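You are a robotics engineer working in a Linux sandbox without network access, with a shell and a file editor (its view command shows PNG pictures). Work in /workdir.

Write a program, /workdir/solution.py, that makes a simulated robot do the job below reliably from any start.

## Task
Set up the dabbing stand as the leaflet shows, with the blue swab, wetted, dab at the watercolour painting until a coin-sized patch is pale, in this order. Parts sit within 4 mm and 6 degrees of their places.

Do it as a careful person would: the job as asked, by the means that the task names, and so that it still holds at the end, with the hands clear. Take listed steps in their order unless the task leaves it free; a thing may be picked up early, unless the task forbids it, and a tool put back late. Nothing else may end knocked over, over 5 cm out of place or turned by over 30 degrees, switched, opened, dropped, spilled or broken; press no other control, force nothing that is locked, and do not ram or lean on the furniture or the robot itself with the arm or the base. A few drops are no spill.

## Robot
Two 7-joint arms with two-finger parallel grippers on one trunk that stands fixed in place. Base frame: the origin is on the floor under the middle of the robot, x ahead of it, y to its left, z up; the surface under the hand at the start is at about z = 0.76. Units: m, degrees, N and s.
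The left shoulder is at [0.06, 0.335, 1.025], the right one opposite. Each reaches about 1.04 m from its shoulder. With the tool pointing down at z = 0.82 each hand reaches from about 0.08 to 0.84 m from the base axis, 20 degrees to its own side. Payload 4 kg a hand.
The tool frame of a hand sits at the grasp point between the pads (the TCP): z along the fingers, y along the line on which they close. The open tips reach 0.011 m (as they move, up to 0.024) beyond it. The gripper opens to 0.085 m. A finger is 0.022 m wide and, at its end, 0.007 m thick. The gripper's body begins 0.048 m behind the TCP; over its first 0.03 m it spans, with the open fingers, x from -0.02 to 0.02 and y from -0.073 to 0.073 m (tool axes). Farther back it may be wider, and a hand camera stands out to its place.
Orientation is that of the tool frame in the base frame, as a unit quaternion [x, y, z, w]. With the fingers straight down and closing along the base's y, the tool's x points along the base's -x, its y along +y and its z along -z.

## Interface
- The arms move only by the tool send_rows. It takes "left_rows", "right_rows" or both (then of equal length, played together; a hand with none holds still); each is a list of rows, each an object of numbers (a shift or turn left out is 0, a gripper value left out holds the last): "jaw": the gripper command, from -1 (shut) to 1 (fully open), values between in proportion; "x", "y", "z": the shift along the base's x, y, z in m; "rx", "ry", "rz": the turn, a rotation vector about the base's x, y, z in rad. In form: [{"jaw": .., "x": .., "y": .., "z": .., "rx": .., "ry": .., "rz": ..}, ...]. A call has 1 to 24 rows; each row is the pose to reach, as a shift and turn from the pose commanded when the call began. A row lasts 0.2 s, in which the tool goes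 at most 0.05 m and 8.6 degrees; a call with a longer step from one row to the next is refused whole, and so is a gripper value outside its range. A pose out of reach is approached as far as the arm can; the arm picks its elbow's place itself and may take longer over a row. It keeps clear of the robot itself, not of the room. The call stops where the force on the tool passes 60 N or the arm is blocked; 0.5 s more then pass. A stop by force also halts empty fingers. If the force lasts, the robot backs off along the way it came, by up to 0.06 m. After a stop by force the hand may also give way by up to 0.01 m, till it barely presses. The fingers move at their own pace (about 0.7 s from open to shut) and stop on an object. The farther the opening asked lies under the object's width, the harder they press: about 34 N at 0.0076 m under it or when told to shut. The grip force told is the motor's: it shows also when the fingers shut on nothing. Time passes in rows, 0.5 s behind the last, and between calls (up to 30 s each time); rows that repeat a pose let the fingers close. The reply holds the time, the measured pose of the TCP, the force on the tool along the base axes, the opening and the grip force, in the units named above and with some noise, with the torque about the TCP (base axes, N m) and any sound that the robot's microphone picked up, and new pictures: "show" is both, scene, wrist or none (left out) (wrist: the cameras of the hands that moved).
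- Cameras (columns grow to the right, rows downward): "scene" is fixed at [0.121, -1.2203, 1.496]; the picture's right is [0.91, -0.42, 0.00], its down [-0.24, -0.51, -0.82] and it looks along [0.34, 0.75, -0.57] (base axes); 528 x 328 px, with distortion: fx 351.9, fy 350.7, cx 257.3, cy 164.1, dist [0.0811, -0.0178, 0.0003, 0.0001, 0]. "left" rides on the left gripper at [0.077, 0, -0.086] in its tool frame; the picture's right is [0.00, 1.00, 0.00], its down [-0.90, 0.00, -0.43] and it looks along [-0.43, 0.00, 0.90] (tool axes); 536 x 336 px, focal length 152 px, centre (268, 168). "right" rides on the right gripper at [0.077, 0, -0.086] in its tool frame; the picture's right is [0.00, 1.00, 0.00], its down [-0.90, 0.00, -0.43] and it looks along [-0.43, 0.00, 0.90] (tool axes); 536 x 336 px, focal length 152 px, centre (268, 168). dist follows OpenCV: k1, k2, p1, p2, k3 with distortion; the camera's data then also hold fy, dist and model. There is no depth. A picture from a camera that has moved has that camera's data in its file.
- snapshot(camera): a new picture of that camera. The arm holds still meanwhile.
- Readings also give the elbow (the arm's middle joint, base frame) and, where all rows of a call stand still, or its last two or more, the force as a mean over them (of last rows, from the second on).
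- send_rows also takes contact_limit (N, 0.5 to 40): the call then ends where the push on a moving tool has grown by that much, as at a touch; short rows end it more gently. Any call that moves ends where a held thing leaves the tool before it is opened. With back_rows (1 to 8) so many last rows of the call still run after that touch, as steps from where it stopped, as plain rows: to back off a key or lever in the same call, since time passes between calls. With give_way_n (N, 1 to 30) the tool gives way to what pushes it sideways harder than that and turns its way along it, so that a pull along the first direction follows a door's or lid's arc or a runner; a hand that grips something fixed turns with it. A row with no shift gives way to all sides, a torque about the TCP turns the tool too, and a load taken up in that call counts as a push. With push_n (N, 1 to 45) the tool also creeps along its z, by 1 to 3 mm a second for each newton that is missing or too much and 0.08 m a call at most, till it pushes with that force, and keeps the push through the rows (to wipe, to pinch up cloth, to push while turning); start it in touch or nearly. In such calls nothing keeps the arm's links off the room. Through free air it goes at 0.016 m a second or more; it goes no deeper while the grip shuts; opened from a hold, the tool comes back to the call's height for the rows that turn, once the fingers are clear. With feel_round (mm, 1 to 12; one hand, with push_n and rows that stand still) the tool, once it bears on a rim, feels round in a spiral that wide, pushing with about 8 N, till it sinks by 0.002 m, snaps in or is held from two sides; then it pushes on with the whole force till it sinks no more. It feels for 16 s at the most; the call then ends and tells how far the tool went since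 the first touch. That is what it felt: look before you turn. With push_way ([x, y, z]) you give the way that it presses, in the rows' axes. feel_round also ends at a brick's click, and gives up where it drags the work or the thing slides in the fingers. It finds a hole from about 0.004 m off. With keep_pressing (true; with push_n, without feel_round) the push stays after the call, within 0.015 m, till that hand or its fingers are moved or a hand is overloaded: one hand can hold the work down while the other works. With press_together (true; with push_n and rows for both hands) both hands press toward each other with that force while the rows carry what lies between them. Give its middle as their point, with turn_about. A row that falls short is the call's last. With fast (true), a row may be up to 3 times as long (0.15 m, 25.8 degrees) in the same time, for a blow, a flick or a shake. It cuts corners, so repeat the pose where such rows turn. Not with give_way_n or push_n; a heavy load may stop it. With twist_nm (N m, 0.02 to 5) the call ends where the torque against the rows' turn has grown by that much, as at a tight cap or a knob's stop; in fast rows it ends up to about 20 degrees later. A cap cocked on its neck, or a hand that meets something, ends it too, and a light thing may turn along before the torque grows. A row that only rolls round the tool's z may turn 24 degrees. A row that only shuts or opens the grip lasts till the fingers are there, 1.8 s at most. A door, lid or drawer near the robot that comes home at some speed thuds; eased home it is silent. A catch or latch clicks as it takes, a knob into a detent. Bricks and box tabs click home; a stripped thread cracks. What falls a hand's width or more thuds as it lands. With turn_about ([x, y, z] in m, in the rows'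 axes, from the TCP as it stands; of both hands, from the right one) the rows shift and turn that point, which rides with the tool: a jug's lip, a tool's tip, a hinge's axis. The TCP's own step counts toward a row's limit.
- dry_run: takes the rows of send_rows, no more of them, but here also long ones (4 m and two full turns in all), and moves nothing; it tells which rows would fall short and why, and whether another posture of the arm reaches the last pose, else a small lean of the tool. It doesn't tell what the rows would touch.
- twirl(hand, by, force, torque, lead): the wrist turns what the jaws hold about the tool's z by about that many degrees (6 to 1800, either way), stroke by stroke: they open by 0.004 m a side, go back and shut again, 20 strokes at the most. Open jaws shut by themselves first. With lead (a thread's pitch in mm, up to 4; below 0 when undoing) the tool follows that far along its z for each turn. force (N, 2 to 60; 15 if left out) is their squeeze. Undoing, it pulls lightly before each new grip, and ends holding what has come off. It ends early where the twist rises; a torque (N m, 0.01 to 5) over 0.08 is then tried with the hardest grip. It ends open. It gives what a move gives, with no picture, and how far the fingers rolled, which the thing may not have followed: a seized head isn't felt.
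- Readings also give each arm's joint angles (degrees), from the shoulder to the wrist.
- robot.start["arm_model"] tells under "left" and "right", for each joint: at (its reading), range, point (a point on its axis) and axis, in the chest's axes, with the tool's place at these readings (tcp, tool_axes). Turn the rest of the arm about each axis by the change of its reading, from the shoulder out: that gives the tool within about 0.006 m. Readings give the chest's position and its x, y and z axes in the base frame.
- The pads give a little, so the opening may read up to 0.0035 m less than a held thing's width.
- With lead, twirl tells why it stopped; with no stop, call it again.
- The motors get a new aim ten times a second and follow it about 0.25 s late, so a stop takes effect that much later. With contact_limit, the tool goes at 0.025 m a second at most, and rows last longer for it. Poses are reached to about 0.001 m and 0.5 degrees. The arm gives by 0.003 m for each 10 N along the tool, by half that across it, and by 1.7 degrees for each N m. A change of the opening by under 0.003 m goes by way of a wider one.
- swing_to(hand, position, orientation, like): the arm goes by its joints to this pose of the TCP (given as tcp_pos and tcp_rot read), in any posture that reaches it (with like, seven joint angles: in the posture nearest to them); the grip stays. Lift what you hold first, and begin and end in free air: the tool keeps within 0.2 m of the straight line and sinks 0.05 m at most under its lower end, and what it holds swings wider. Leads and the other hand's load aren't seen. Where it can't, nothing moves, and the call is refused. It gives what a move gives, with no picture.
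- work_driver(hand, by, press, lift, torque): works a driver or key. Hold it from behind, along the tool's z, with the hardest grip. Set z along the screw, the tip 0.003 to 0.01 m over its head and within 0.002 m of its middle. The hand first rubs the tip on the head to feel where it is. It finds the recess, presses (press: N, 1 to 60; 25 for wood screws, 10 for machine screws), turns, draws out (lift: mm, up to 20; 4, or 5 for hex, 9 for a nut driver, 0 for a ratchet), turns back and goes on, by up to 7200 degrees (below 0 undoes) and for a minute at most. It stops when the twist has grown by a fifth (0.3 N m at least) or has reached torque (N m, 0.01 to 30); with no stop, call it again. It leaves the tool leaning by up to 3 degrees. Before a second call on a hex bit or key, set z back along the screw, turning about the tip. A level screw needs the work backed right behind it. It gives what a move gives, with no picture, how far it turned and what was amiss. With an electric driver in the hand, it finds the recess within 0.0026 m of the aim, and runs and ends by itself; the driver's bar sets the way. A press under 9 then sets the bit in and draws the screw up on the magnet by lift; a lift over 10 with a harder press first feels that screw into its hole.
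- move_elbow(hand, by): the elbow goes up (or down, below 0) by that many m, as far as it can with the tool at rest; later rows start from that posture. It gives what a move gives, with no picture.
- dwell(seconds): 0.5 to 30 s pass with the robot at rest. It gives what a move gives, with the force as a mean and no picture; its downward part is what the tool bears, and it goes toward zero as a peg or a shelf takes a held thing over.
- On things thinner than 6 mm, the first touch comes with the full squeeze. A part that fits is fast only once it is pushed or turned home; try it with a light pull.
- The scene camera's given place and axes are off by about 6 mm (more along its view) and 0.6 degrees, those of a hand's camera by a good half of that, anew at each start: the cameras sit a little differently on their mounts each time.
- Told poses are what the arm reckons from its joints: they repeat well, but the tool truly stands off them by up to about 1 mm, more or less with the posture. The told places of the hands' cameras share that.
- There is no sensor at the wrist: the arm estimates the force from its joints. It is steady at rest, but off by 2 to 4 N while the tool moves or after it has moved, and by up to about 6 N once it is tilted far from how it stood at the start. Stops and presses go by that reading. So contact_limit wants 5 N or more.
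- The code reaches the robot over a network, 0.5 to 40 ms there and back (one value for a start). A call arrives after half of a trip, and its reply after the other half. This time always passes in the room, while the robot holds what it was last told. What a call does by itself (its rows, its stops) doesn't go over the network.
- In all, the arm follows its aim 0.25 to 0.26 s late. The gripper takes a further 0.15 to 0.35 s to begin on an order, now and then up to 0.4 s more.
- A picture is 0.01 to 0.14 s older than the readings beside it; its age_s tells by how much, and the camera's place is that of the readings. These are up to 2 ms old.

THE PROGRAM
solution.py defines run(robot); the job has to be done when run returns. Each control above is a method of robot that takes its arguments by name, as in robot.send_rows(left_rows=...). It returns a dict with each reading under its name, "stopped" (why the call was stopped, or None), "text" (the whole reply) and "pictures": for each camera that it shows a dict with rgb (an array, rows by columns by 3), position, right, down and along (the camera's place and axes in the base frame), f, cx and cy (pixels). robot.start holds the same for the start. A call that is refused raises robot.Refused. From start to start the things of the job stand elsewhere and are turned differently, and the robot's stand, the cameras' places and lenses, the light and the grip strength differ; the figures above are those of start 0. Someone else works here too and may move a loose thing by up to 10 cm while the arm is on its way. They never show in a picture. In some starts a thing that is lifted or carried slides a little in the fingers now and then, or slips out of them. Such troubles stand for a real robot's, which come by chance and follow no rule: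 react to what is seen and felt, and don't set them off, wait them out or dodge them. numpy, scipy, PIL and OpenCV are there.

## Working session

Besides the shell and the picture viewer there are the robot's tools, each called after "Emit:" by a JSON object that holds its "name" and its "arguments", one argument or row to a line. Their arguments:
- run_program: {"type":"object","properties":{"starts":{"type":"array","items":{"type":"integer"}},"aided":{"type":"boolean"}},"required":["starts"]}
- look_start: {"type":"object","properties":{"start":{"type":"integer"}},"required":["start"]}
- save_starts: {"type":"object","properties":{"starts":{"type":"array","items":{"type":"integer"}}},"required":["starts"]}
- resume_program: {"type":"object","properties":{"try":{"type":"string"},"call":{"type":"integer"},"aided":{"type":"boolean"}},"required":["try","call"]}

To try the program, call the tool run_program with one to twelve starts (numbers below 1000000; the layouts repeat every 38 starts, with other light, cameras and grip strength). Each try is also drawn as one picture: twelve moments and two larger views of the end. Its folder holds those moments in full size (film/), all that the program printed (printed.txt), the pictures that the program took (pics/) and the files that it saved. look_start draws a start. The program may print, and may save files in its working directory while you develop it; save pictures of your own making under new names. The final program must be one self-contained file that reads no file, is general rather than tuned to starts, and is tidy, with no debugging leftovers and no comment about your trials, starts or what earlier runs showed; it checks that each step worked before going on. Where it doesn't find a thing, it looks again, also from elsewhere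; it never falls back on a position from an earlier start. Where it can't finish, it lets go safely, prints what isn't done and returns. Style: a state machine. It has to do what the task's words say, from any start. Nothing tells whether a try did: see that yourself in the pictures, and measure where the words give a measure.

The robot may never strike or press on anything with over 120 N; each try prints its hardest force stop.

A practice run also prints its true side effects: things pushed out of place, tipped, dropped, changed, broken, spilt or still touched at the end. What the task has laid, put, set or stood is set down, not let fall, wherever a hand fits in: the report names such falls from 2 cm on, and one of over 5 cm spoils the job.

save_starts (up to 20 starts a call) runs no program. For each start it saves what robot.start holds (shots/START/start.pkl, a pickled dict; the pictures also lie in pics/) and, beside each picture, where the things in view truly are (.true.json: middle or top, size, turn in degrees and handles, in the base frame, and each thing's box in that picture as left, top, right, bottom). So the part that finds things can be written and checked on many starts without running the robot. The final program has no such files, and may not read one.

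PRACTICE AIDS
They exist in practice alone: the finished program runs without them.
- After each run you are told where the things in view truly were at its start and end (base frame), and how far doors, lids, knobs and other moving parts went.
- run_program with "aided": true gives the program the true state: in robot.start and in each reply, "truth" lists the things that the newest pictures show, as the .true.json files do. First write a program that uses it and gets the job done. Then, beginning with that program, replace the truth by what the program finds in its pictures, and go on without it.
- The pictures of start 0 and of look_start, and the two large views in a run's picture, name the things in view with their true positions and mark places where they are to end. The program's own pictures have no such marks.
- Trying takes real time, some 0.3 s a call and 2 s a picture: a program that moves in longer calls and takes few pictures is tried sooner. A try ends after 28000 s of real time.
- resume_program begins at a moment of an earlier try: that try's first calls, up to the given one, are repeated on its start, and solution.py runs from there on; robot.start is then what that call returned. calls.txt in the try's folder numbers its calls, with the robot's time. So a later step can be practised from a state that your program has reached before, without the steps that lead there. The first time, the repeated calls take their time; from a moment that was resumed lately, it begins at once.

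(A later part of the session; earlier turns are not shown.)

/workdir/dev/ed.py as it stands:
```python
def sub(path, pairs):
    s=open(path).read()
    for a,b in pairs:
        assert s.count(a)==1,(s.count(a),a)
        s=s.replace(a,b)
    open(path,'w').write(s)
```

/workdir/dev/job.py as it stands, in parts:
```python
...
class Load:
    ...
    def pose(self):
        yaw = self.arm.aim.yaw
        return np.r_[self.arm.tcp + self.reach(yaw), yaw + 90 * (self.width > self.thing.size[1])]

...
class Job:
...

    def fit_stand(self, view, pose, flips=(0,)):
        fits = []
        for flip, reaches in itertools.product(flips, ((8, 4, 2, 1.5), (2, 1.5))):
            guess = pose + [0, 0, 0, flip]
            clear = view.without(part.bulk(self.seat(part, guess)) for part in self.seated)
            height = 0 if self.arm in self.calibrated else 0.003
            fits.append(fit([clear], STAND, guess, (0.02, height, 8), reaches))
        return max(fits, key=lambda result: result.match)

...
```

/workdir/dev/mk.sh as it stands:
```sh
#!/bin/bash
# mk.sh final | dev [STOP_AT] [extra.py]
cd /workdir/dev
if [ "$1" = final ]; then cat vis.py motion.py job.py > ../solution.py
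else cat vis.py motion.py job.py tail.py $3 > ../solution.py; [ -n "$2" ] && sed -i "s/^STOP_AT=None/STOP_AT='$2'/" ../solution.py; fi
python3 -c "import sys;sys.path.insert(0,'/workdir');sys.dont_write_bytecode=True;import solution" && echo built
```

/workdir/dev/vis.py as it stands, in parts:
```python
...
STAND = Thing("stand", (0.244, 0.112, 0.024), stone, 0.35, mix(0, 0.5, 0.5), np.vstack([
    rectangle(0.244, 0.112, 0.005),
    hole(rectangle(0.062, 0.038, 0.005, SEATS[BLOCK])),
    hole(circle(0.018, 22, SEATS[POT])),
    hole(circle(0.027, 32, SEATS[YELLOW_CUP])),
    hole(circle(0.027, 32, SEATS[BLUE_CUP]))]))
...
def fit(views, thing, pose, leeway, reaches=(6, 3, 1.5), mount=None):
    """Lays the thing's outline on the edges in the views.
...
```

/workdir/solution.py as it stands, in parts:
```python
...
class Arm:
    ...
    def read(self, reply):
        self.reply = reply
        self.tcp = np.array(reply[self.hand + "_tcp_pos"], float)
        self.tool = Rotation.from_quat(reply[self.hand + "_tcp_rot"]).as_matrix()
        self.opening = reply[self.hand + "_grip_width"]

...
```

```bash
cd /workdir/dev; sed -n 318,502p job.py
```

```text
            puts = list(choices(self.seat(part), tilt))
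            for take, width, cost in choices(pose, tilt):
                cost += 10 * abs(tilt) + 600 * width + 300 * abs(rise @ heading(take.yaw))
                fitting = [(cost + more + abs(put.yaw - take.yaw) / 4, take, put)
                           for put, same, more in puts if same == width]
                options += sorted(fitting, key=lambda option: option[0])[:2]
        for _, take, put in sorted(options, key=lambda option: option[0])[:30]:
            carry = take.place[2] + CARRY_HEIGHT - (pose[2] - part.height)
            if arm.can_pass([take.shifted(0.06 * UP), take, take.at(carry), put.at(carry), put, put.at(carry)]):
                return take.yaw, put.yaw, take.tilt
        raise Setback(f"the {arm.hand} arm finds no way to take the {part.name} to its recess")

    def pick_part(self):
        part = next(each for each in SEATS if each not in self.seated)
        if part not in self.where:
            self.look_for(part, (self.right, self.left), NEAR_LOOKOUTS)
        pose, seat = self.where[part], self.seat(part)
        arms = sorted((self.right, self.left), key=lambda each: max(apart(pose, each.shoulder),
                                                                    apart(seat, each.shoulder)))
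        other_arm = self.failures(self.pick_part) >= 4 and apart(pose, arms[1].shoulder) < 0.72
        arm, rise = self.use(arms[other_arm]), np.zeros(3)
        for _ in range(4):
            yaw = arm.yaw_at(pose, 35)
            above = arm.look(arm.within_reach(Stance(at_height(pose, TABLE + 0.17) + 0.04 * heading(yaw), yaw)))
            pose = self.sight_part(above, part, pose)
            take_yaw, put_yaw, tilt = self.plan_grasp(arm, part, pose, rise)
            take, width = self.grasp_stance(part, pose, take_yaw, tilt)
            close = arm.look(take.at(pose[2] + 0.05), opening=width + FINGER_ROOM)
            seemed_level = not rise.any()
            result, rise = fit_part([above, close], part, pose, 0.006)
            level = not rise.any()
            if not result.good or (seemed_level and not level):
                continue
            pose = self.where[part] = result.pose
            if level and self.is_seat(part, pose):
                return self.note_seated(part)
            take_yaw += 0 if part.is_round else wrapped(pose[3] - take_yaw, 90)
            take, width = self.grasp_stance(part, pose, take_yaw, tilt)
            if self.close_on(part, pose, level, take, width):
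                self.load.yaw = put_yaw
                return self.seat_part
        return self.forget(part)

    def sight_part(self, view, part, rough):
        """The part's pose from above; notes where its neighbours stand too."""
        for other in SEATS:
            if other is not part and other not in self.seated:
                fits = [fit_rough(view, other, pose) for _, pose in search(view, other, rough, 0.13)[:2]]
                self.where.update((other, result.pose) for result in fits[::-1] if result.good)
        for pose in [pose for _, pose in search(view, part, rough, 0.13)] + [rough]:
            result = fit_rough(view, part, pose)
            if result.good:
                self.where[part] = result.pose
                return result.pose
        return self.forget(part)

    def close_on(self, part, pose, level, take, width):
        """Comes down round the part and takes it, if it still stands there; else rises again."""
        arm = self.arm
        arm.go(take.at(pose[2] + tip_reach(width) + 0.006))
        if arm.go(take.shifted(arm.lag), step=0.005, contact_limit=10, look=True):
            result = fit([arm.view()], part, pose, (0.01, 0.0003, 8), (5, 3, 1.5))
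            if not level or (result.match > 0.5 and apart(result.pose, pose) < 0.003):
                arm.grip(0.0, look=True)
                offset = (pose[:3] - arm.tcp) @ about_z(take.yaw) * [1, 0, 1]
                load = Load(arm, part, width, arm.aim, offset, take.tilt)
                if load.is_held:
                    self.load, load.pattern = load, rim_pattern(arm.view(), part, load.pose)
                    return True
                arm.grip(width + FINGER_ROOM)
        arm.go(take.at(pose[2] + 0.06))
        return False

    def seat_part(self):
        arm, load = self.arm, self.load
        part, top = load.thing, CARRY_HEIGHT + load.thing.height
        arm.go(arm.aim.at(load.stance_for(top * UP, 0).place[2]), step=0.02)
        load.check()
        for _ in range(3):
            seat = self.seat(part)
            load.yaw += 0 if part.is_round else wrapped(seat[3] - load.yaw, 90)
            view = arm.look(load.stance_for(at_height(seat, top), load.yaw), step=0.035)
            load.watch(view)
            if self.watch_stand(view.without([part.bulk(load.pose)])) < 0.01:
                break
        seat = self.seat(part)
        load.yaw += 0 if part.is_round else wrapped(seat[3] - load.yaw, 90)
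        self.lower_into(seat)
        arm.grip(load.width + 0.012)
        self.load, self.where[part] = None, seat
        view = arm.look(arm.aim.at(seat[2] + 0.055), step=0.025)
        if not self.sits(view, part):
            self.watch_stand(view.without([part.bulk(seat)]))
            if not self.sits(view, part):
                raise Setback(f"the {part.name} doesn't sit in its recess")
        return self.note_seated(part)

    def note_seated(self, part):
        self.seated.append(part)
        self.where[part] = self.seat(part)
        print(f"The {part.name} sits in its recess.")
        return self.decide

    def lower_into(self, seat):
        """Lowers the part till it bears; if it bears too high, feels round for the recess."""
        arm, load = self.arm, self.load
        goal = load.stance_for(seat[:3], load.yaw)
        arm.go(goal.shifted(0.05 * UP))
        if arm.go(goal.shifted((SEAT_DEPTH + 0.008) * UP), step=0.005, contact_limit=8, look=True):
            load.watch(arm.view())
            arm.go(goal.shifted(arm.lag - 0.004 * UP), step=0.003, contact_limit=7)
        load.check()
        too_high, on_rim = seat[2] + 0.0035, seat[2] + SEAT_DEPTH - 0.004
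        if load.pose[2] > too_high:
            load.watch(arm.look(contact_limit=40))
        if load.pose[2] > too_high:
            arm.follow([arm.aim] * 3, push_n=10, feel_round=4)
            load.check()
        if load.pose[2] > on_rim:
            raise Setback(f"the {load.thing.name} doesn't go into its recess")

    def check_stand(self):
        """Looks whether every part still sits, and takes up again any that doesn't."""
        stand, astray = self.where[STAND], self.seated
        arm = self.use(self.arm)
        for twist in (20, 110, 170):
            yaw = arm.yaw_at(stand, twist)
            view = arm.look(arm.within_reach(Stance(at_height(stand, TABLE + 0.19) + 0.04 * heading(yaw), yaw)))
            self.watch_stand(view)
            astray = [part for part in astray if not self.sits(view, part)]
            if not astray:
                self.stand_checked = True
                return self.decide
        self.seated = [part for part in self.seated if part not in astray]
        raise Setback("out of place: " + ", ".join(part.name for part in astray))

    # ---- states: dabbing

    def choose_patch(self):
        """Picks the stretch of the painting that is most evenly coloured and has nothing lying on it."""
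        self.where.pop(PAINTING, None)
        self.look_for(PAINTING, (self.right,), FAR_LOOKOUTS)
        arm, painting = self.right, self.where[PAINTING]
        over = Stance(at_height(painting, TABLE + 0.13), arm.yaw_at(painting, 20))
        view = arm.look(arm.within_reach(over), opening=PEEP)
        found = search(view, PAINTING, painting, 0.04)
        if not found:
            self.forget(PAINTING)
        painting = found[0][1]
        places = painting[:3] + square(0.11, MAP_CELL)
        disc = np.uint8(np.linalg.norm(square(PATCH_RADIUS + 0.007, MAP_CELL), axis=-1) < PATCH_RADIUS + 0.007)
        strength = pigment(view, places)
        merit = cv2.erode(strength, disc) + 0.3 * cv2.filter2D(strength, -1, disc / disc.sum())
        merit -= 8 * np.maximum(np.linalg.norm((places - self.left.shoulder)[..., :2], axis=-1) - 0.86, 0)
        merit[PAINTING.beyond((places - painting[:3]) @ about_z(painting[3])) > -0.025] = -np.inf
        patch = places[np.unravel_index(merit.argmax(), merit.shape)]
        self.patch_stance = arm.within_reach(Stance(at_height(patch, TABLE + 0.055), arm.yaw_at(patch, 20)))
        self.patch_before = pigment(arm.look(self.patch_stance, opening=PEEP), patch + square(0.08, MAP_CELL))
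        self.patch = patch
        return self.decide

    def sight_holder(self, view):
        """The holder's pose, also where it was moved."""
        known = self.where[HOLDER]
        guesses = [known] + [pose for _, pose in search(view, HOLDER, known, 0.12)]
        result = max((fit_rough(view, HOLDER, pose, 0) for pose in guesses), key=lambda each: each.merit)
        return result.pose if result.merit > 0.72 else self.forget(HOLDER)

    def swab_in_holder(self):
        """Looks at the holder from the side and from behind; returns the swab's foot and axis, or None."""
        if HOLDER not in self.where:
            self.look_for(HOLDER, (self.left,), FAR_LOOKOUTS)
        arm, holder = self.use(self.left), self.where[HOLDER]
        yaw = arm.yaw_at(holder, 80)
        stance = Stance(at_height(holder, TABLE + 0.14) - 0.04 * heading(yaw), yaw, 8)
        aside = arm.look(arm.within_reach(stance), opening=0.06)
        holder = self.where[HOLDER] = self.sight_holder(aside)
        yaw = arm.yaw_at(holder, 10)
        near = swab_grasp(holder[:3] + 0.03 * (UP - heading(yaw)), UP, yaw)[0]
        behind = arm.look(near.at(arm.aim.place[2]), near, opening=0.04)
        holder = self.where[HOLDER] = reconcile([aside, behind], HOLDER, holder)
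        return standing_swab([aside, behind], holder[:3] - HOLE_DEPTH * UP)

    def take_swab(self):
        arm, swab = self.left, self.swab_in_holder()
```

```bash
cd /workdir/dev; cat motion.py
```

```text
# ---------------------------------------------------------------- moving

WRIST = 0.31            # from the TCP back to the wrist
FREE_HEIGHT = 0.95      # from here up, the hand passes over everything in the work area
HOME_POSTURE = [-35, 32, -85, 90, 32, 90, 130]      # elbow out, every joint far from its ends


def pointing(yaw, tilt=0.0):
    """Tool axes with the fingers down, turned by yaw, and their tips swung forward by tilt."""
    return about_z(yaw) @ turn([0, -math.radians(tilt), 0]) @ np.diag([-1.0, 1.0, -1.0])


@dataclass(frozen=True)
class Stance:
    """A pose of the tool. The yaw is not wrapped, so that it tells which way round the wrist goes."""
    place: np.ndarray
    yaw: float
    tilt: float = 0.0

    @property
    def axes(self):
        return pointing(self.yaw, self.tilt)

    @property
    def wrist(self):
        return self.place - WRIST * self.axes[:, 2]

    def shifted(self, by):
        return Stance(self.place + by, self.yaw, self.tilt)

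    def at(self, z):
        return Stance(at_height(self.place, z), self.yaw, self.tilt)

    def backed(self, by):
        return self.shifted(-by * self.axes[:, 2])


def way(start, goals, step=0.048, turn_step=7.0):
    """Stances a row apart on straight lines through the goals, with soft starts and stops."""
    stances = []
    for goal in goals:
        origin = np.r_[start.place, start.yaw, start.tilt]
        change = np.r_[goal.place, goal.yaw, goal.tilt] - origin
        length = max(np.linalg.norm(change[:3]) / step, np.linalg.norm(change[3:]) / turn_step)
        speeds = np.ones(1) if length < 0.25 else np.r_[0.25, 0.7, np.ones(math.ceil(max(length - 1.9, 0))), 0.7, 0.25]
        for values in origin + np.cumsum(speeds / speeds.sum())[:, None] * change:
            stances.append(Stance(values[:3], values[3], values[4]))
        start = goal
    return stances


class Arm:
    def __init__(self, robot, hand):
        self.robot, self.hand = robot, hand
        self.side = 1 if hand == "left" else -1
        self.shoulder = np.array([0.06, 0.335 * self.side, 1.025])
        self.home = Stance(np.array([0.40, 0.22 * self.side, 1.10]), 0.0)
        self.parked = Stance(np.array([0.33, 0.58 * self.side, 1.02]), 70.0 * self.side)
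        self.mount, self.balance = np.zeros(6), white_balance(robot.start["pictures"][hand])
        self.read(robot.start)
        self.adopt(0.0)

    def read(self, reply):
        self.reply = reply
        self.tcp = np.array(reply[self.hand + "_tcp_pos"], float)
        self.tool = Rotation.from_quat(reply[self.hand + "_tcp_rot"]).as_matrix()
        self.opening = reply[self.hand + "_grip_width"]

    def adopt(self, rough_yaw):
        """Takes the measured pose for the commanded one."""
        yaw = rough_yaw + wrapped(math.degrees(math.atan2(-self.tool[0, 1], self.tool[1, 1])) - rough_yaw, 360)
        tilt = math.degrees(math.atan2(self.tool[:, 2] @ heading(yaw), -self.tool[2, 2]))
        self.aim, self.aim_axes = Stance(self.tcp.copy(), yaw, tilt), self.tool.copy()

    @property
    def lag(self):
        """By how much the tool stays behind its aim."""
        return self.aim.place - self.tcp

    def view(self):
        """The picture that came with the last move, else a new one."""
        if self.hand not in self.reply["pictures"]:
            self.reply = {**self.reply, "pictures": self.robot.snapshot(camera=self.hand)["pictures"]}
        return View(self.reply, self.hand, self.mount, self.balance)

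    def yaw_at(self, place, twist):
        """The yaw that points away from the shoulder, turned by twist the way the wrist has room."""
        return math.degrees(math.atan2(place[1] - self.shoulder[1], place[0] - self.shoulder[0])) + self.side * twist

    def twist_of(self, stance):
        return self.side * (stance.yaw - self.yaw_at(stance.place, 0))

    def stretch(self, stance):
        return float(np.linalg.norm(stance.wrist - self.shoulder))

    def within_reach(self, stance):
        """The stance, drawn in toward the shoulder if it lies too far out."""
        out = stance.wrist - self.shoulder
        share = math.sqrt(max(0.71 ** 2 - out[2] ** 2, 0.0)) / math.hypot(*out[:2])
        return stance.shifted(at_height(out, 0) * min(share - 1, 0))

    def rows(self, stances, opening=None):
        rows, rotation = [], np.zeros(3)
        for stance in stances:
            short = Rotation.from_matrix(stance.axes @ self.aim_axes.T).as_rotvec()
            rotation = short - 2 * math.pi * unit(short) if short @ rotation < -3 else short
            values = map(float, np.r_[stance.place - self.aim.place, rotation])
            rows.append(dict(zip(("x", "y", "z", "rx", "ry", "rz"), values)))
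            if opening is not None:
                rows[-1]["jaw"] = float(np.clip(opening / 0.0425 - 1, -1, 1))
        return {self.hand + "_rows": rows}

    def can_pass(self, goals):
        stances, start = [], self.aim
        for goal in goals:
            stances += [Stance((start.place + goal.place) / 2, (start.yaw + goal.yaw) / 2,
                               (start.tilt + goal.tilt) / 2), goal]
            start = goal
        try:
            return "every row is in reach" in self.robot.dry_run(**self.rows(stances))["text"]
        except self.robot.Refused:
            return False

    def follow(self, stances, opening=None, look=False, **feel):
        """Plays the stances. A call that feels its way tells whether it got through; any other has to."""
        for first in range(0, len(stances), 24):
            batch, goal = stances[first:first + 24], stances[first:first + 24][-1]
            show = "wrist" if look and first + 24 >= len(stances) else "none"
            self.read(self.robot.send_rows(**self.rows(batch, opening), show=show, **feel))
            askew = Rotation.from_matrix(self.tool @ goal.axes.T).magnitude() > math.radians(3)
            if self.reply["stopped"] or askew or np.linalg.norm(self.tcp - goal.place) > 0.004 or "push_n" in feel:
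                self.adopt((self.aim.yaw + goal.yaw) / 2)
                if feel:
                    return False
                raise Setback(self.reply["stopped"] or f"the {self.hand} hand fell short")
            self.aim, self.aim_axes = goal, goal.axes
        return True

    def go(self, *goals, step=0.048, **options):
        return self.follow(way(self.aim, goals, step), **options)

    def look(self, *goals, step=0.048, **options):
        stances = way(self.aim, goals, step)
        self.follow(stances + [stances[-1] if stances else self.aim], look=True, **options)
        return self.view()

    def grip(self, opening, look=False):
        self.follow([self.aim] * 3, opening, look, contact_limit=40)

    def risen(self):
        return self.within_reach(self.aim.at(max(self.aim.place[2], FREE_HEIGHT)))

    def withdraw(self, goal):
        """Up and to the goal, as far as the present posture allows."""
        for stance in (self.aim.at(max(self.aim.place[2], TABLE + 0.13)), self.risen(), goal):
            try:
                if np.linalg.norm(stance.place - self.aim.place) > 0.002 or stance is goal:
                    self.go(stance)
            except Setback as trouble:
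                if "left the tool" in str(trouble):
                    raise
                print(f"On the way out: {trouble}")

    def go_home(self):
        """Ends in the home posture, whichever way the joints were wound."""
        self.withdraw(self.home)
        self.read(self.robot.swing_to(hand=self.hand, position=self.home.place.tolist(), like=HOME_POSTURE,
                                      orientation=Rotation.from_matrix(self.home.axes).as_quat().tolist()))
        if np.linalg.norm(self.tcp - self.home.place) > 0.004:
            self.adopt(0.0)
            raise Setback(f"the {self.hand} hand did not get home")
        self.aim, self.aim_axes = self.home, self.home.axes
```

```bash
cd /workdir/dev; cat vis.py
```

```text
"""Sets up the dabbing stand, then dabs a coin-sized patch of the painting pale with the wet blue swab."""
import copy
import itertools
import math
from collections import Counter
from dataclasses import dataclass, replace
from typing import Callable

import cv2
import numpy as np
from scipy.optimize import least_squares
from scipy.spatial.transform import Rotation

UP = np.array([0.0, 0.0, 1.0])
TABLE = 0.76


class Setback(Exception):
    """A step did not work out; the job decides anew what to do."""


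# ---------------------------------------------------------------- geometry

def turn(vector):
    return Rotation.from_rotvec(vector).as_matrix()


def about_z(degrees):
    cos, sin = math.cos(math.radians(degrees)), math.sin(math.radians(degrees))
    return np.array([[cos, -sin, 0.0], [sin, cos, 0.0], [0.0, 0.0, 1.0]])


def heading(degrees):
    return about_z(degrees)[:, 0]


def at_height(place, z):
    return np.array([place[0], place[1], z])


def apart(one, other):
    return math.hypot(one[0] - other[0], one[1] - other[1])


def wrapped(angle, period):
    return (angle + period / 2) % period - period / 2


def unit(vectors):
    return vectors / np.linalg.norm(vectors, axis=-1, keepdims=True)


def ramp(value, low, high):
    return np.clip((value - low) / (high - low), 0, 1)


def box_corners(xs, ys, zs):
    return np.array([(x, y, z) for x in xs for y in ys for z in zs])


def square(reach, cell):
    """A level grid of points round the origin, with x down its rows and y along them."""
    steps = np.arange(-round(reach / cell), round(reach / cell) + 1) * cell
    return np.stack(np.meshgrid(steps, steps, [0.0], indexing="ij"), -1)[:, :, 0]


def circle(radius, count, middle=(0, 0)):
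    """Points of a level outline, each with its outward normal."""
    normals = np.array([heading(360 * k / count) for k in range(count)])
    return np.hstack([normals * radius + [*middle, 0], normals])


def rectangle(length, width, gap, middle=(0, 0)):
    points = []
    for quarter in range(4):
        normal, along = heading(90 * quarter), heading(90 * quarter + 90)
        out, side = (width / 2, length / 2) if quarter % 2 else (length / 2, width / 2)
        for share in np.linspace(-1, 1, round(2 * side / gap)):
            points.append(np.r_[normal * out + along * share * (side - 0.003) + [*middle, 0], normal])
    return np.array(points)


def hole(outline):
    return outline * [1, 1, 1, -1, -1, -1]


def tip_reach(opening):
    """How far the fingertips reach beyond the TCP."""
    return 0.024 - 0.013 * (max(opening, 0.0) / 0.085) ** 2.5


# ---------------------------------------------------------------- what the things look like

GRIPPER_BLUE = 0.96     # of the gripper's black, as a share of its green


def tints(rgb):
    """Red and blue against green, as log ratios."""
    logs = np.log(np.maximum(rgb, 0) + 0.02)
    return logs[..., 0] - logs[..., 1], logs[..., 2] - logs[..., 1]


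def saturation(rgb):
    return 1 - rgb.min(-1) / np.maximum(rgb.max(-1), 0.02)


def pink(rgb):
    warm, cool = tints(rgb)
    return ramp(warm, 0.05, 0.2) * ramp(warm, 0.7, 0.55) * ramp(cool, -0.05, 0.05) * ramp(rgb[..., 0], 0.3, 0.55)


def black(rgb):
    return ramp(rgb.max(-1), 0.32, 0.12)


def yellow(rgb):
    warm, cool = tints(rgb)
    return ramp(warm, 0.55, 0.3) * ramp(cool, -0.2, -0.5) * ramp(rgb[..., 1], 0.15, 0.4)


def blue(rgb):
    warm, cool = tints(rgb)
    return ramp(cool - warm, 0.1, 0.6) * ramp(rgb[..., 2], 0.1, 0.35)


def stone(rgb):
    return ramp(abs(tints(rgb)[0]), 0.45, 0.2) * np.minimum(rgb[..., 1] + 0.1, 1)


def painted(rgb):
    return ramp(saturation(rgb), 0.2, 0.4) * ramp(rgb.max(-1), 0.6, 0.75)


def mix(*shares):
    return lambda rgb: rgb @ np.float32(shares)


def bright_pink(rgb):
    return np.maximum(mix(1, -1.8, 1)(rgb), 0) * rgb[..., 2]


def stick_blue(rgb):
    return mix(-0.7, -0.7, 1)(rgb)


def bluish(rgb, around):
    """How blue a thin line is, allowing for the red that bleeds into it from around."""
    cool = mix(-1, 0, 1)
    return ramp(cool(rgb) - 0.5 * np.minimum(cool(around), 0), -0.05, 0.08)


def dim_light(rgb):
    """Brightness that levels off early, so that only the edges of black count."""
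    return 0.3 * np.tanh(rgb.mean(-1) / 0.25)


@dataclass(frozen=True, eq=False)
class Thing:
    """A thing, known by its top face. Its pose is that face's middle and turn: x, y, z, degrees."""
    name: str
    size: tuple
    colour: Callable            # from 0 to 1: how much a pixel looks like the thing
    least_score: float
    tone: Callable = None       # a measure of a pixel that falls along the outline's normals
    outline: np.ndarray = None
    shape: str = "box"          # as its colour shows from above: box, disc or ring
    grip_depth: float = 0.0
    plain: bool = False         # its sides look like its top, so that only the silhouette shows

    @property
    def height(self):
        return self.size[2]

    @property
    def is_round(self):
        return self.shape != "box"

    def bulk(self, pose):
        """Points whose hull holds the thing."""
        if self.is_round:
            rim = circle(self.size[0] / 2, 12)[:, :3]
            points = np.vstack([rim, rim - UP * self.height])
        else:
            points = box_corners((-0.5, 0.5), (-0.5, 0.5), (-1, 0)) * self.size
        return pose[:3] + points @ about_z(pose[3]).T

    def beyond(self, local):
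        """How far these points of the thing's own frame lie outside it, seen from above."""
        if self.is_round:
            return np.linalg.norm(local[..., :2], axis=-1) - self.size[0] / 2
        return np.maximum(abs(local[..., 0]) - self.size[0] / 2, abs(local[..., 1]) - self.size[1] / 2)

    def cocked(self, way):
        """The thing as it stands with one side on a rim: its top rises toward that bearing of its own frame."""
        outline = self.outline.copy()
        outline[:, 2] = COCKED * outline[:, :3] @ heading(way)
        return replace(self, outline=outline)

    def stencils(self, cell, yaw):
        """Where the thing's colour shows, then the halves of its surround, where it should not."""
        local = square(math.hypot(*self.size[:2]) / 2 + 0.02, cell) @ about_z(yaw)
        beyond = self.beyond(local)
        inside, around = beyond < -0.002, (beyond > 0.003) & (beyond < 0.015)
        if self.shape == "ring":
            inside, around = abs(beyond + 0.002) < 0.002, (around & (beyond < 0.009)) | (beyond < -0.009)
        halves = [around & (side * local[..., axis] > 0) for axis in (0, 1) for side in (-1, 1)]
        return np.float32([inside, *halves])


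BLOCK = Thing("pink block", (0.060, 0.036, 0.028), pink, 0.45, bright_pink,
              rectangle(0.060, 0.036, 0.003), "box", 0.015)
POT = Thing("black pot", (0.034, 0.034, 0.040), black, 0.33, dim_light,
            hole(circle(0.014, 40)), "disc", 0.023)
YELLOW_CUP = Thing("yellow cup", (0.052, 0.052, 0.044), yellow, 0.3, mix(0.5, 0.6, -0.5),
                   hole(circle(0.023, 56)), "ring", 0.027)
BLUE_CUP = Thing("blue cup", (0.052, 0.052, 0.044), blue, 0.22, mix(-0.3, 0, 1),
                 hole(circle(0.023, 56)), "ring", 0.027)

# The leaflet's steps in their order, each with the part's recess in the stand's frame.
SEATS = {BLOCK: (0.0, 0.027), POT: (0.0, -0.028), YELLOW_CUP: (-0.085, 0.0), BLUE_CUP: (0.085, 0.0)}
SEAT_DEPTH = 0.012
COCKED = 0.19       # the slope of a part that is wedged in its recess or has one side on the rim

STAND = Thing("stand", (0.244, 0.112, 0.024), stone, 0.35, mix(0, 0.5, 0.5), np.vstack([
    rectangle(0.244, 0.112, 0.005),
    hole(rectangle(0.062, 0.038, 0.005, SEATS[BLOCK])),
    hole(circle(0.018, 22, SEATS[POT])),
    hole(circle(0.027, 32, SEATS[YELLOW_CUP])),
    hole(circle(0.027, 32, SEATS[BLUE_CUP]))]))
HOLDER = Thing("swab holder", (0.044, 0.044, 0.024), stone, 0.25, mix(-0.3, 0.5, 0.5), rectangle(0.044, 0.044, 0.003),
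               plain=True)
SWAB = Thing("swab", (0.005, 0.005, 0.074), blue, 0.3)
PAINTING = Thing("painting", (0.171, 0.122, 0.001), painted, 0.5)

STICK, STICK_LENGTH = 0.0026, 0.044     # of the swab's blue stick, between its cotton ends
HOLE_DEPTH = 0.018      # of the swab holder
SWAB_PIVOT = 0.0065     # a swab leans in that hole about the point this far over its foot


# ---------------------------------------------------------------- seeing

def white_balance(picture):
    """Gains that take a yellow or blue cast out of a hand's camera, judged by the gripper at the picture's foot."""
    middle = round(picture["cx"])
    _, green, blue_level = np.float32(picture["rgb"])[-30:, middle - 32:middle + 32].mean((0, 1))
    return np.float32([1, 1, np.clip(GRIPPER_BLUE * green / blue_level, 0.9, 1.3)])


class View:
    """A hand camera's picture. The mount holds that camera's shift and turn from its told place."""

    def __init__(self, reply, hand, mount, balance):
        picture = reply["pictures"][hand]
        self.told_place = np.array(picture["position"], float)
        self.told_axes = np.array([picture[axis] for axis in ("right", "down", "along")], float).T
        self.focal = picture["f"]
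        self.middle = np.array([picture["cx"], picture["cy"]], float) - 0.5
        self.set_mount(mount)
        rgb = np.minimum(np.float32(picture["rgb"]) * balance, 255)
        self.free = np.ones(rgb.shape[:2], np.uint8)
        tool = Rotation.from_quat(reply[hand + "_tcp_rot"]).as_matrix()
        for piece in self.gripper_pieces(reply[hand + "_grip_width"]):
            self.hide(reply[hand + "_tcp_pos"] + piece @ tool.T, 1)
        self.rgb = rgb / np.clip(np.percentile(rgb[self.free > 0].max(-1), 92), 140, 255)

    @staticmethod
    def gripper_pieces(opening):
        half, tip = opening / 2, tip_reach(opening)
        yield box_corners((-0.03, 0.018), (-0.04, 0.04), (-0.075, -0.052))
        for side in (-1, 1):
            yield box_corners((-0.011, 0.011), (side * half, side * (half + 0.008)), (tip - 0.04, tip))
            yield np.vstack([
                box_corners((-0.014, 0.014), (side * (half + 0.005), side * (half + 0.014)), (tip - 0.022,)),
                box_corners((-0.02, 0.02), (side * (half + 0.005), side * (half + 0.03)), (tip - 0.045,)),
                box_corners((-0.02, 0.02), (side * 0.012, side * (0.05 + half / 2)), (-0.075,))])

    def set_mount(self, mount):
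        self.place = self.told_place + self.told_axes @ mount[:3]
        self.axes = self.told_axes @ turn(mount[3:])

    def project(self, points):
        local = (points - self.place) @ self.axes
        return self.middle + self.focal * local[..., :2] / np.maximum(local[..., 2:], 0.005)

    def behind(self, points, z):
        """Where the lines of sight to these points pass that height."""
        rays = points - self.place
        return self.place + rays * (z - self.place[2]) / rays[..., 2:]

    def hide(self, points, margin):
        hull = cv2.convexHull(np.clip(self.project(points), -4000, 4000).round().astype(np.int32))
        cv2.fillConvexPoly(self.free, hull, 0)
        cv2.polylines(self.free, [hull], True, 0, 2 * margin + 1)

    def without(self, bulks):
        """The same view, less what these bodies cover."""
        view = copy.copy(self)
        view.free = self.free.copy()
        for points in bulks:
            view.hide(points, 2)
        return view

    @staticmethod
    def sample(image, pixels, how=cv2.INTER_LINEAR):
        pixels = pixels.astype(np.float32)
        return cv2.remap(image, pixels[..., 0], pixels[..., 1], how, borderValue=0)

    def colours(self, places):
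        """The colours at a grid of places, and which of them are in sight."""
        pixels = self.project(places)
        return self.sample(self.rgb, pixels), self.sample(self.free, pixels, cv2.INTER_NEAREST) > 0


def search(view, thing, near, reach, most=5):
    """A few rough poses where the thing's colour and shape show, each after its score, best first."""
    cell, yaw_step = (0.006, 6) if thing.size[0] > 0.1 else (0.002, 15)
    places = at_height(near, TABLE + thing.height) + square(reach + thing.size[0], cell)
    rgb, seen = view.colours(places)
    seen = seen.astype(np.float32)
    colour = thing.colour(rgb).astype(np.float32) * seen
    yaws = [0] if thing.is_round else range(0, 90 if thing.size[0] == thing.size[1] else 180, yaw_step)
    scores = []
    for yaw in yaws:
        means, in_sight = [], True
        for stencil, needed in zip(thing.stencils(cell, yaw), (0.7, 0.3, 0.3, 0.3, 0.3)):
            weight = cv2.filter2D(seen, -1, stencil, borderType=cv2.BORDER_CONSTANT)
            means.append(cv2.filter2D(colour, -1, stencil, borderType=cv2.BORDER_CONSTANT) / np.maximum(weight, 1))
            in_sight = in_sight & (weight > needed * stencil.sum())
        scores.append((means[0] - np.max(means[1:], 0)) * in_sight)
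    best = np.max(scores, 0) * (np.linalg.norm(places[..., :2] - near[:2], axis=-1) <= reach)
    found = []
    while len(found) < most and best.max() > thing.least_score:
        peak = np.unravel_index(best.argmax(), best.shape)
        found.append((float(best[peak]), np.r_[places[peak], yaws[int(np.argmax([s[peak] for s in scores]))]]))
        best = best * (np.linalg.norm(places - places[peak], axis=-1) > thing.size[0])
    return found


def placed(points, pose):
    return points @ about_z(pose[3]).T + pose[:3]


def edges(view, thing, pose, reach):
    """The outline's points, the edges next to them, their normals, and whether they are sharp and in sight."""
    points, outward = thing.outline[:, :3], thing.outline[:, 3:]
    if thing.plain:
        facing = (((view.place - pose[:3]) @ about_z(pose[3]) - points) * outward).sum(1) > 0
        points = points - np.outer(facing, thing.height * UP)
    pixels = view.project(placed(points, pose))
    tangents = view.project(placed(points + 1e-4 * np.cross(UP, outward), pose)) - pixels
    normals = tangents[:, ::-1] * [-1, 1] / np.maximum(np.linalg.norm(tangents, axis=1, keepdims=True), 1e-9)
    steps = np.arange(-reach - 0.75, reach + 0.76, 0.25)
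    probes = pixels[:, None] + steps[None, :, None] * normals[:, None]
    tone = view.sample(thing.tone(view.rgb), probes, cv2.INTER_CUBIC)
    clear = view.sample(view.free, probes, cv2.INTER_NEAREST) > 0
    fall = (tone[:, :-4] - tone[:, 4:]) * (clear[:, :-4] & clear[:, 4:])
    peak, each = fall[:, 1:-1].argmax(1) + 1, np.arange(len(pixels))
    before, top, after = fall[each, peak - 1], fall[each, peak], fall[each, peak + 1]
    shift = steps[peak + 2] + 0.125 * (before - after) / np.minimum(before - 2 * top + after, -1e-6)
    visible = clear[:, abs(steps) <= 1.5].all(1)
    sharp = visible & (top > 0.02) & (top >= before) & (top >= after)
    return points, pixels + shift[:, None] * normals, normals, sharp, visible


@dataclass
class Fit:
    pose: np.ndarray
    mount: np.ndarray
    match: float        # the share of the outline in sight that lies on an edge, in the worst view
    visible: float

    @property
    def good(self):
        return self.match > 0.6 and self.visible > 0.2

    @property
    def merit(self):
        return self.match * self.good


def fit(views, thing, pose, leeway, reaches=(6, 3, 1.5), mount=None):
    """Lays the thing's outline on the edges in the views.

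    leeway: how far the pose may be off across, in height and in turn. reaches: how many pixels away
    edges are sought, round by round. Given a mount, it fits that too.
    """
    across, height, yaw = leeway
    start = np.r_[pose, 0.0, np.zeros(6) if mount is None else mount]
    spread = np.r_[across, across, height, 0 if thing.is_round else yaw, 0.5,
                   np.repeat([0.008, 0.015], 3) * (mount is not None)]
    free, guess = spread > 0, np.zeros(np.count_nonzero(spread))

    def unpack(unknowns):
        """The pose, the pixels by which blur shifts the edges, and the mount."""
        values = start.copy()
        values[free] += unknowns * spread[free]
        for each in views if mount is not None else ():
            each.set_mount(values[5:])
        return values

    def misses(unknowns):
        values = unpack(unknowns)
        return [(((each.project(placed(points, values)) - pixels) * normals).sum(1) + values[4])[sharp]
                for each, (points, pixels, normals, sharp, _) in zip(views, found)]

    for reach in reaches:
        found = [edges(view, thing, unpack(guess), reach) for view in views]
        guess = least_squares(lambda unknowns: np.concatenate([*misses(unknowns), 0.4 * unknowns]), guess,
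                              loss="cauchy", f_scale=max(0.3, reach / 5), max_nfev=25).x
    result = unpack(guess)
    found = [edges(view, thing, result, 3) for view in views]
    in_sight = [each[-1] for each in found]
    match = min(np.sum(abs(miss) < 0.9) / max(seen.sum(), 1) for miss, seen in zip(misses(guess), in_sight))
    return Fit(result[:4], result[5:], float(match), float(min(seen.mean() for seen in in_sight)))


def fit_rough(view, thing, pose, height=0.003, reaches=(6, 3, 1.5)):
    """The best fit from a pose that a search gave. A plain thing's colour doesn't show how it is turned."""
    guesses = [pose + [0, 0, 0, yaw] for yaw in ((0, 30, 60) if thing.plain else (0,))]
    fits = [fit([view], thing, guess, (0.02, height, 15), reaches) for guess in guesses]
    return max(fits, key=lambda each: each.match)


def reconcile(views, thing, pose):
    """The mean of the poses that the views give singly. Each view is shifted to agree with it.

    A camera's told place is off by a millimetre or so, more or less with the arm's posture.
    """
    fits = [fit([view], thing, pose, (0.01, 0, 8), (4, 2, 1.5)) for view in views]
    mean = np.mean([each.pose for each in fits], 0)
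    if not all(each.good and apart(each.pose, mean) < 0.0035 for each in fits):
        raise Setback(f"the views of the {thing.name} don't agree")
    for view, each in zip(views, fits):
        view.place = view.place + mean[:3] - each.pose[:3]
    return mean


def fit_part(views, part, pose, height):
    """The part's fit and, if it stands cocked, the way in which its top rises; the pose is then the squared one."""
    level = fit(views, part, pose, (0.02, height, 8))
    if 0.3 < level.match < 0.75:
        fits = {way: fit(views, part.cocked(way), level.pose, (0.02, 0.01, 8)) for way in range(0, 360, 30)}
        way, best = max(fits.items(), key=lambda each: each[1].match)
        if best.match > level.match + 0.15:
            rise = heading(best.pose[3] + way)
            best.pose[:3] += COCKED * (part.grip_depth - 0.008) * rise
            return best, rise
    return level, np.zeros(3)


def rim_pattern(view, thing, pose):
    """How the tone changes across the thing's outline, as a vector of length 1."""
    steps = np.arange(-0.0045, 0.0046, 0.0005)[:, None]
    rgb, seen = view.colours(placed(thing.outline[:, None, :3] + steps * thing.outline[:, None, 3:], pose))
    tone = thing.tone(rgb)
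    change = np.tanh((tone[:, 2:] - tone[:, :-2]) / 0.1) * (seen[:, 2:] & seen[:, :-2])
    return change.ravel() / max(np.linalg.norm(change), 1e-6)


def swab_shows(view, middles, axes):
    """For each swab with such a middle and axis: how well a thin blue line shows there, with two light ends."""
    steps = np.arange(-0.033, 0.0331, 0.002)
    points, on_stick = middles[:, None] + steps[:, None] * axes[:, None], abs(steps) < STICK_LENGTH / 2
    pixels = view.project(points)
    along = pixels[:, -1:] - pixels[:, :1]
    length = np.maximum(np.linalg.norm(along, axis=-1, keepdims=True), 1e-6)
    gap = np.maximum(0.004 * view.focal / np.linalg.norm(points - view.place, axis=-1, keepdims=True), 2.5)
    across = gap * along[..., ::-1] * [-1, 1] / length
    rgb, seen = view.colours(points)
    sides = np.array([view.sample(view.rgb, pixels + side * across) for side in (-1, 1)])
    line = np.tanh((stick_blue(rgb) - stick_blue(sides).max(0)) / 0.25) * bluish(rgb, sides.mean(0)) * seen
    ends = np.minimum(*(ramp(rgb[:, side * steps > 0.024].min(-1), 0.15, 0.4).mean(1) for side in (-1, 1)))
    stick, beyond = line[:, on_stick], np.maximum(line[:, ~on_stick], 0)
    return ((stick.mean(1) - beyond.mean(1)) * ends - 0.5 * stick.std(1)) * ramp(length.ravel(), 8, 26)


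def swab_slide(view, foot):
    """How far below this place the foot of an upright, held swab is: its dark stick ends at the first light step."""
    slides, steps = np.arange(-0.004, 0.02, 0.0005), np.arange(0.0005, 0.006, 0.0005)[:, None] * UP
    joints = foot + ((SWAB.height - STICK_LENGTH) / 2 - slides[:, None, None]) * UP
    cotton, stick = (np.log(view.colours(joints + side * steps)[0][..., 0] + 0.1).mean(1) for side in (-1, 1))
    return float(slides[np.argmax((cotton - stick) * (1 - 30 * slides))])


def likeliest_swab(views, middles, axes):
    """The score, middle and axis of the best of these swabs."""
    middles, axes = (each.reshape(-1, 3) for each in np.broadcast_arrays(middles, unit(axes)))
    scores = np.mean([swab_shows(view, middles, axes) for view in views], 0)
    best = scores.argmax()
    return float(scores[best]), middles[best], axes[best]


def standing_swab(views, floor):
    """The foot and axis of the swab that stands, leans or is wedged in the hole with this floor; else None."""
    axes = unit(UP + square(0.35, 0.0125))
    pivots = floor + (SWAB_PIVOT + np.arange(0, 0.015, 0.002))[:, None, None, None] * UP
    score, middle, axis = likeliest_swab(views, pivots + (SWAB.height / 2 - SWAB_PIVOT) * axes, axes)
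    return (middle - SWAB.height / 2 * axis, axis) if score > 0.14 else None


def sight_swab(view, near, reach):
    """The score, middle and axis of what looks most like a swab that lies, leans or stands round that place."""
    places = at_height(near, TABLE) + square(reach, 0.0015)
    rgb, seen = view.colours(places)
    thin = cv2.morphologyEx(stick_blue(rgb), cv2.MORPH_TOPHAT, np.ones((7, 7))) * bluish(rgb, cv2.blur(rgb, (9, 9)))
    places = places.reshape(-1, 3)[np.argsort(-(thin * seen).ravel())[:1200]]
    found = []
    for pitch, yaws in ((0, range(0, 180, 5)), (30, range(0, 360, 8)), (60, range(0, 360, 15)), (90, (0,))):
        rise = math.sin(math.radians(pitch))
        middles = view.behind(places, TABLE + 0.003 + rise * SWAB.height / 2)
        found += [likeliest_swab([view], middles, math.sqrt(1 - rise ** 2) * heading(yaw) + rise * UP) for yaw in yaws]
    return max(found, key=lambda each: each[0])


def locate_swab(views, near):
    """The score, middle and axis of the swab that these views show round that place."""
    heights, found = TABLE + np.arange(0.002, 0.09, 0.001)[:, None], []
    for view in views:
        _, middle, axis = sight_swab(view, near, 0.07)
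        one, other = (view.behind(middle + side * STICK_LENGTH / 2 * axis, heights) for side in (-1, 1))
        found.append(refine_swab(views, *likeliest_swab(views, (one[:, None] + other) / 2, other - one[:, None])[1:]))
    return max(found, key=lambda each: each[0])


def refine_swab(views, middle, axis):
    """The score, middle and axis of the best of many swabs scattered ever more closely round this one."""
    chance = np.random.default_rng(0)
    for spread in (0.002, 0.001, 0.0005, 0.0003):
        shifts, bends = spread * chance.normal(size=(2, 1500, 3))
        score, middle, axis = likeliest_swab(views, middle + shifts, axis + 40 * bends)
    return score, middle, axis


def settled(axis):
    """The axis of a loose swab: one that seems nearly level lies flat, one that seems nearly upright stands."""
    return UP if abs(axis[2]) > 0.995 else unit(axis * [1, 1, abs(axis[2]) > 0.1])


def clutter(view, places, reach):
    """How much there is round each place of this grid, within about so many cells, that isn't bare table."""
    rgb, seen = view.colours(places)
    unlike = np.linalg.norm(rgb - np.median(rgb[seen], 0), axis=-1)
    return 1 - cv2.GaussianBlur(ramp(unlike, 0.25, 0.06) * seen, (0, 0), reach / 2, borderType=cv2.BORDER_CONSTANT)


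def pigment(view, places):
    """How strong the paint is at these places, against the white of the paper."""
    rgb, seen = view.colours(places)
    white = rgb.min(-1) >= np.percentile(rgb.min(-1)[seen], 93)
    return cv2.GaussianBlur(saturation(rgb / rgb[white & seen].mean(0)) * seen, (0, 0), 1)
```

```bash
cd /workdir/dev; python3 - <<'EOF'
from ed import sub
sub('job.py', [('''    def fit_stand(self, view, pose, flips=(0,)):
        fits = []
''','''    def fit_stand(self, view, pose, flips=(0,)):
        """The stand's best fit. Once parts hide its recesses, it is taken to stand the same way round as before."""
        if self.seated:
            flips = (180 * round((self.where[STAND][3] - pose[3]) / 180),)
        fits = []
''')])
EOF
cat x4.py; ./mk.sh final; cd /workdir; awk 'length>120' solution.py | wc -l; python3 -m pyflakes solution.py 2>&1 | head; 
python3 - <<'EOF'
import re,ast
s=open('/workdir/solution.py').read()
t=ast.parse(s)
names=set()
for n in ast.walk(t):
    if isinstance(n,(ast.FunctionDef,ast.ClassDef)): names.add(n.name)
    if isinstance(n,ast.Name) and isinstance(n.ctx,ast.Store) and n.id.isupper(): names.add(n.id)
    if isinstance(n,ast.Attribute) and isinstance(n.ctx,ast.Store): names.add(n.attr)
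for n in sorted(names):
    if len(re.findall(r'\b'+re.escape(n)+r'\b',s))<2: print('unused',n)
print(re.findall(r'open\(|pickle|truth|debug|trial',s))
EOF
cp solution.py dev/final_032.py; cp dev/job.py dev/job_032.py; cp dev/vis.py dev/vis_032.py; diff dev/final_029.py solution.py | grep -c '^[<>]'
```

```text
_init=Job.__init__
def _i(s,r):
    _init(s,r)
    s.left.mount=np.array([0.0009060684563601826, -0.000697136480356667, 0.005065951506622372, -0.0036026806805001346, -0.0026988167294751154, 0.003585597288508091]); s.right.mount=np.array([-0.0008001898232592669, 0.0006277352180665438, 0.001858538610895516, -3.32714211535769e-05, 0.00026427772642843573, -0.0048019437569528966])
    s.ready=True; s.calibrated={s.left,s.right}; s.arm=s.left; s.seated=list(SEATS); s.stand_checked=True
    s.where[STAND]=np.array([0.3635729947125713, -0.10666931931126117, 0.784, 238.9537322251143])
    for p in SEATS: s.where[p]=s.seat(p)
    s.patch=np.array([0.7004810999663315, -0.07910325092560182, 0.761]); s.where[HOLDER]=np.array([0.697,0.352,0.784,-79.0]); s.where[SWAB]=s.where[HOLDER]
    s.rounds=[[],[]]
Job.__init__=_i
_run0=Job.run
def _run(s): s.rounds=[]; _run0(s)
Job.run=_run
built
0
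python3.13: No module named pyflakes
[]
80
```

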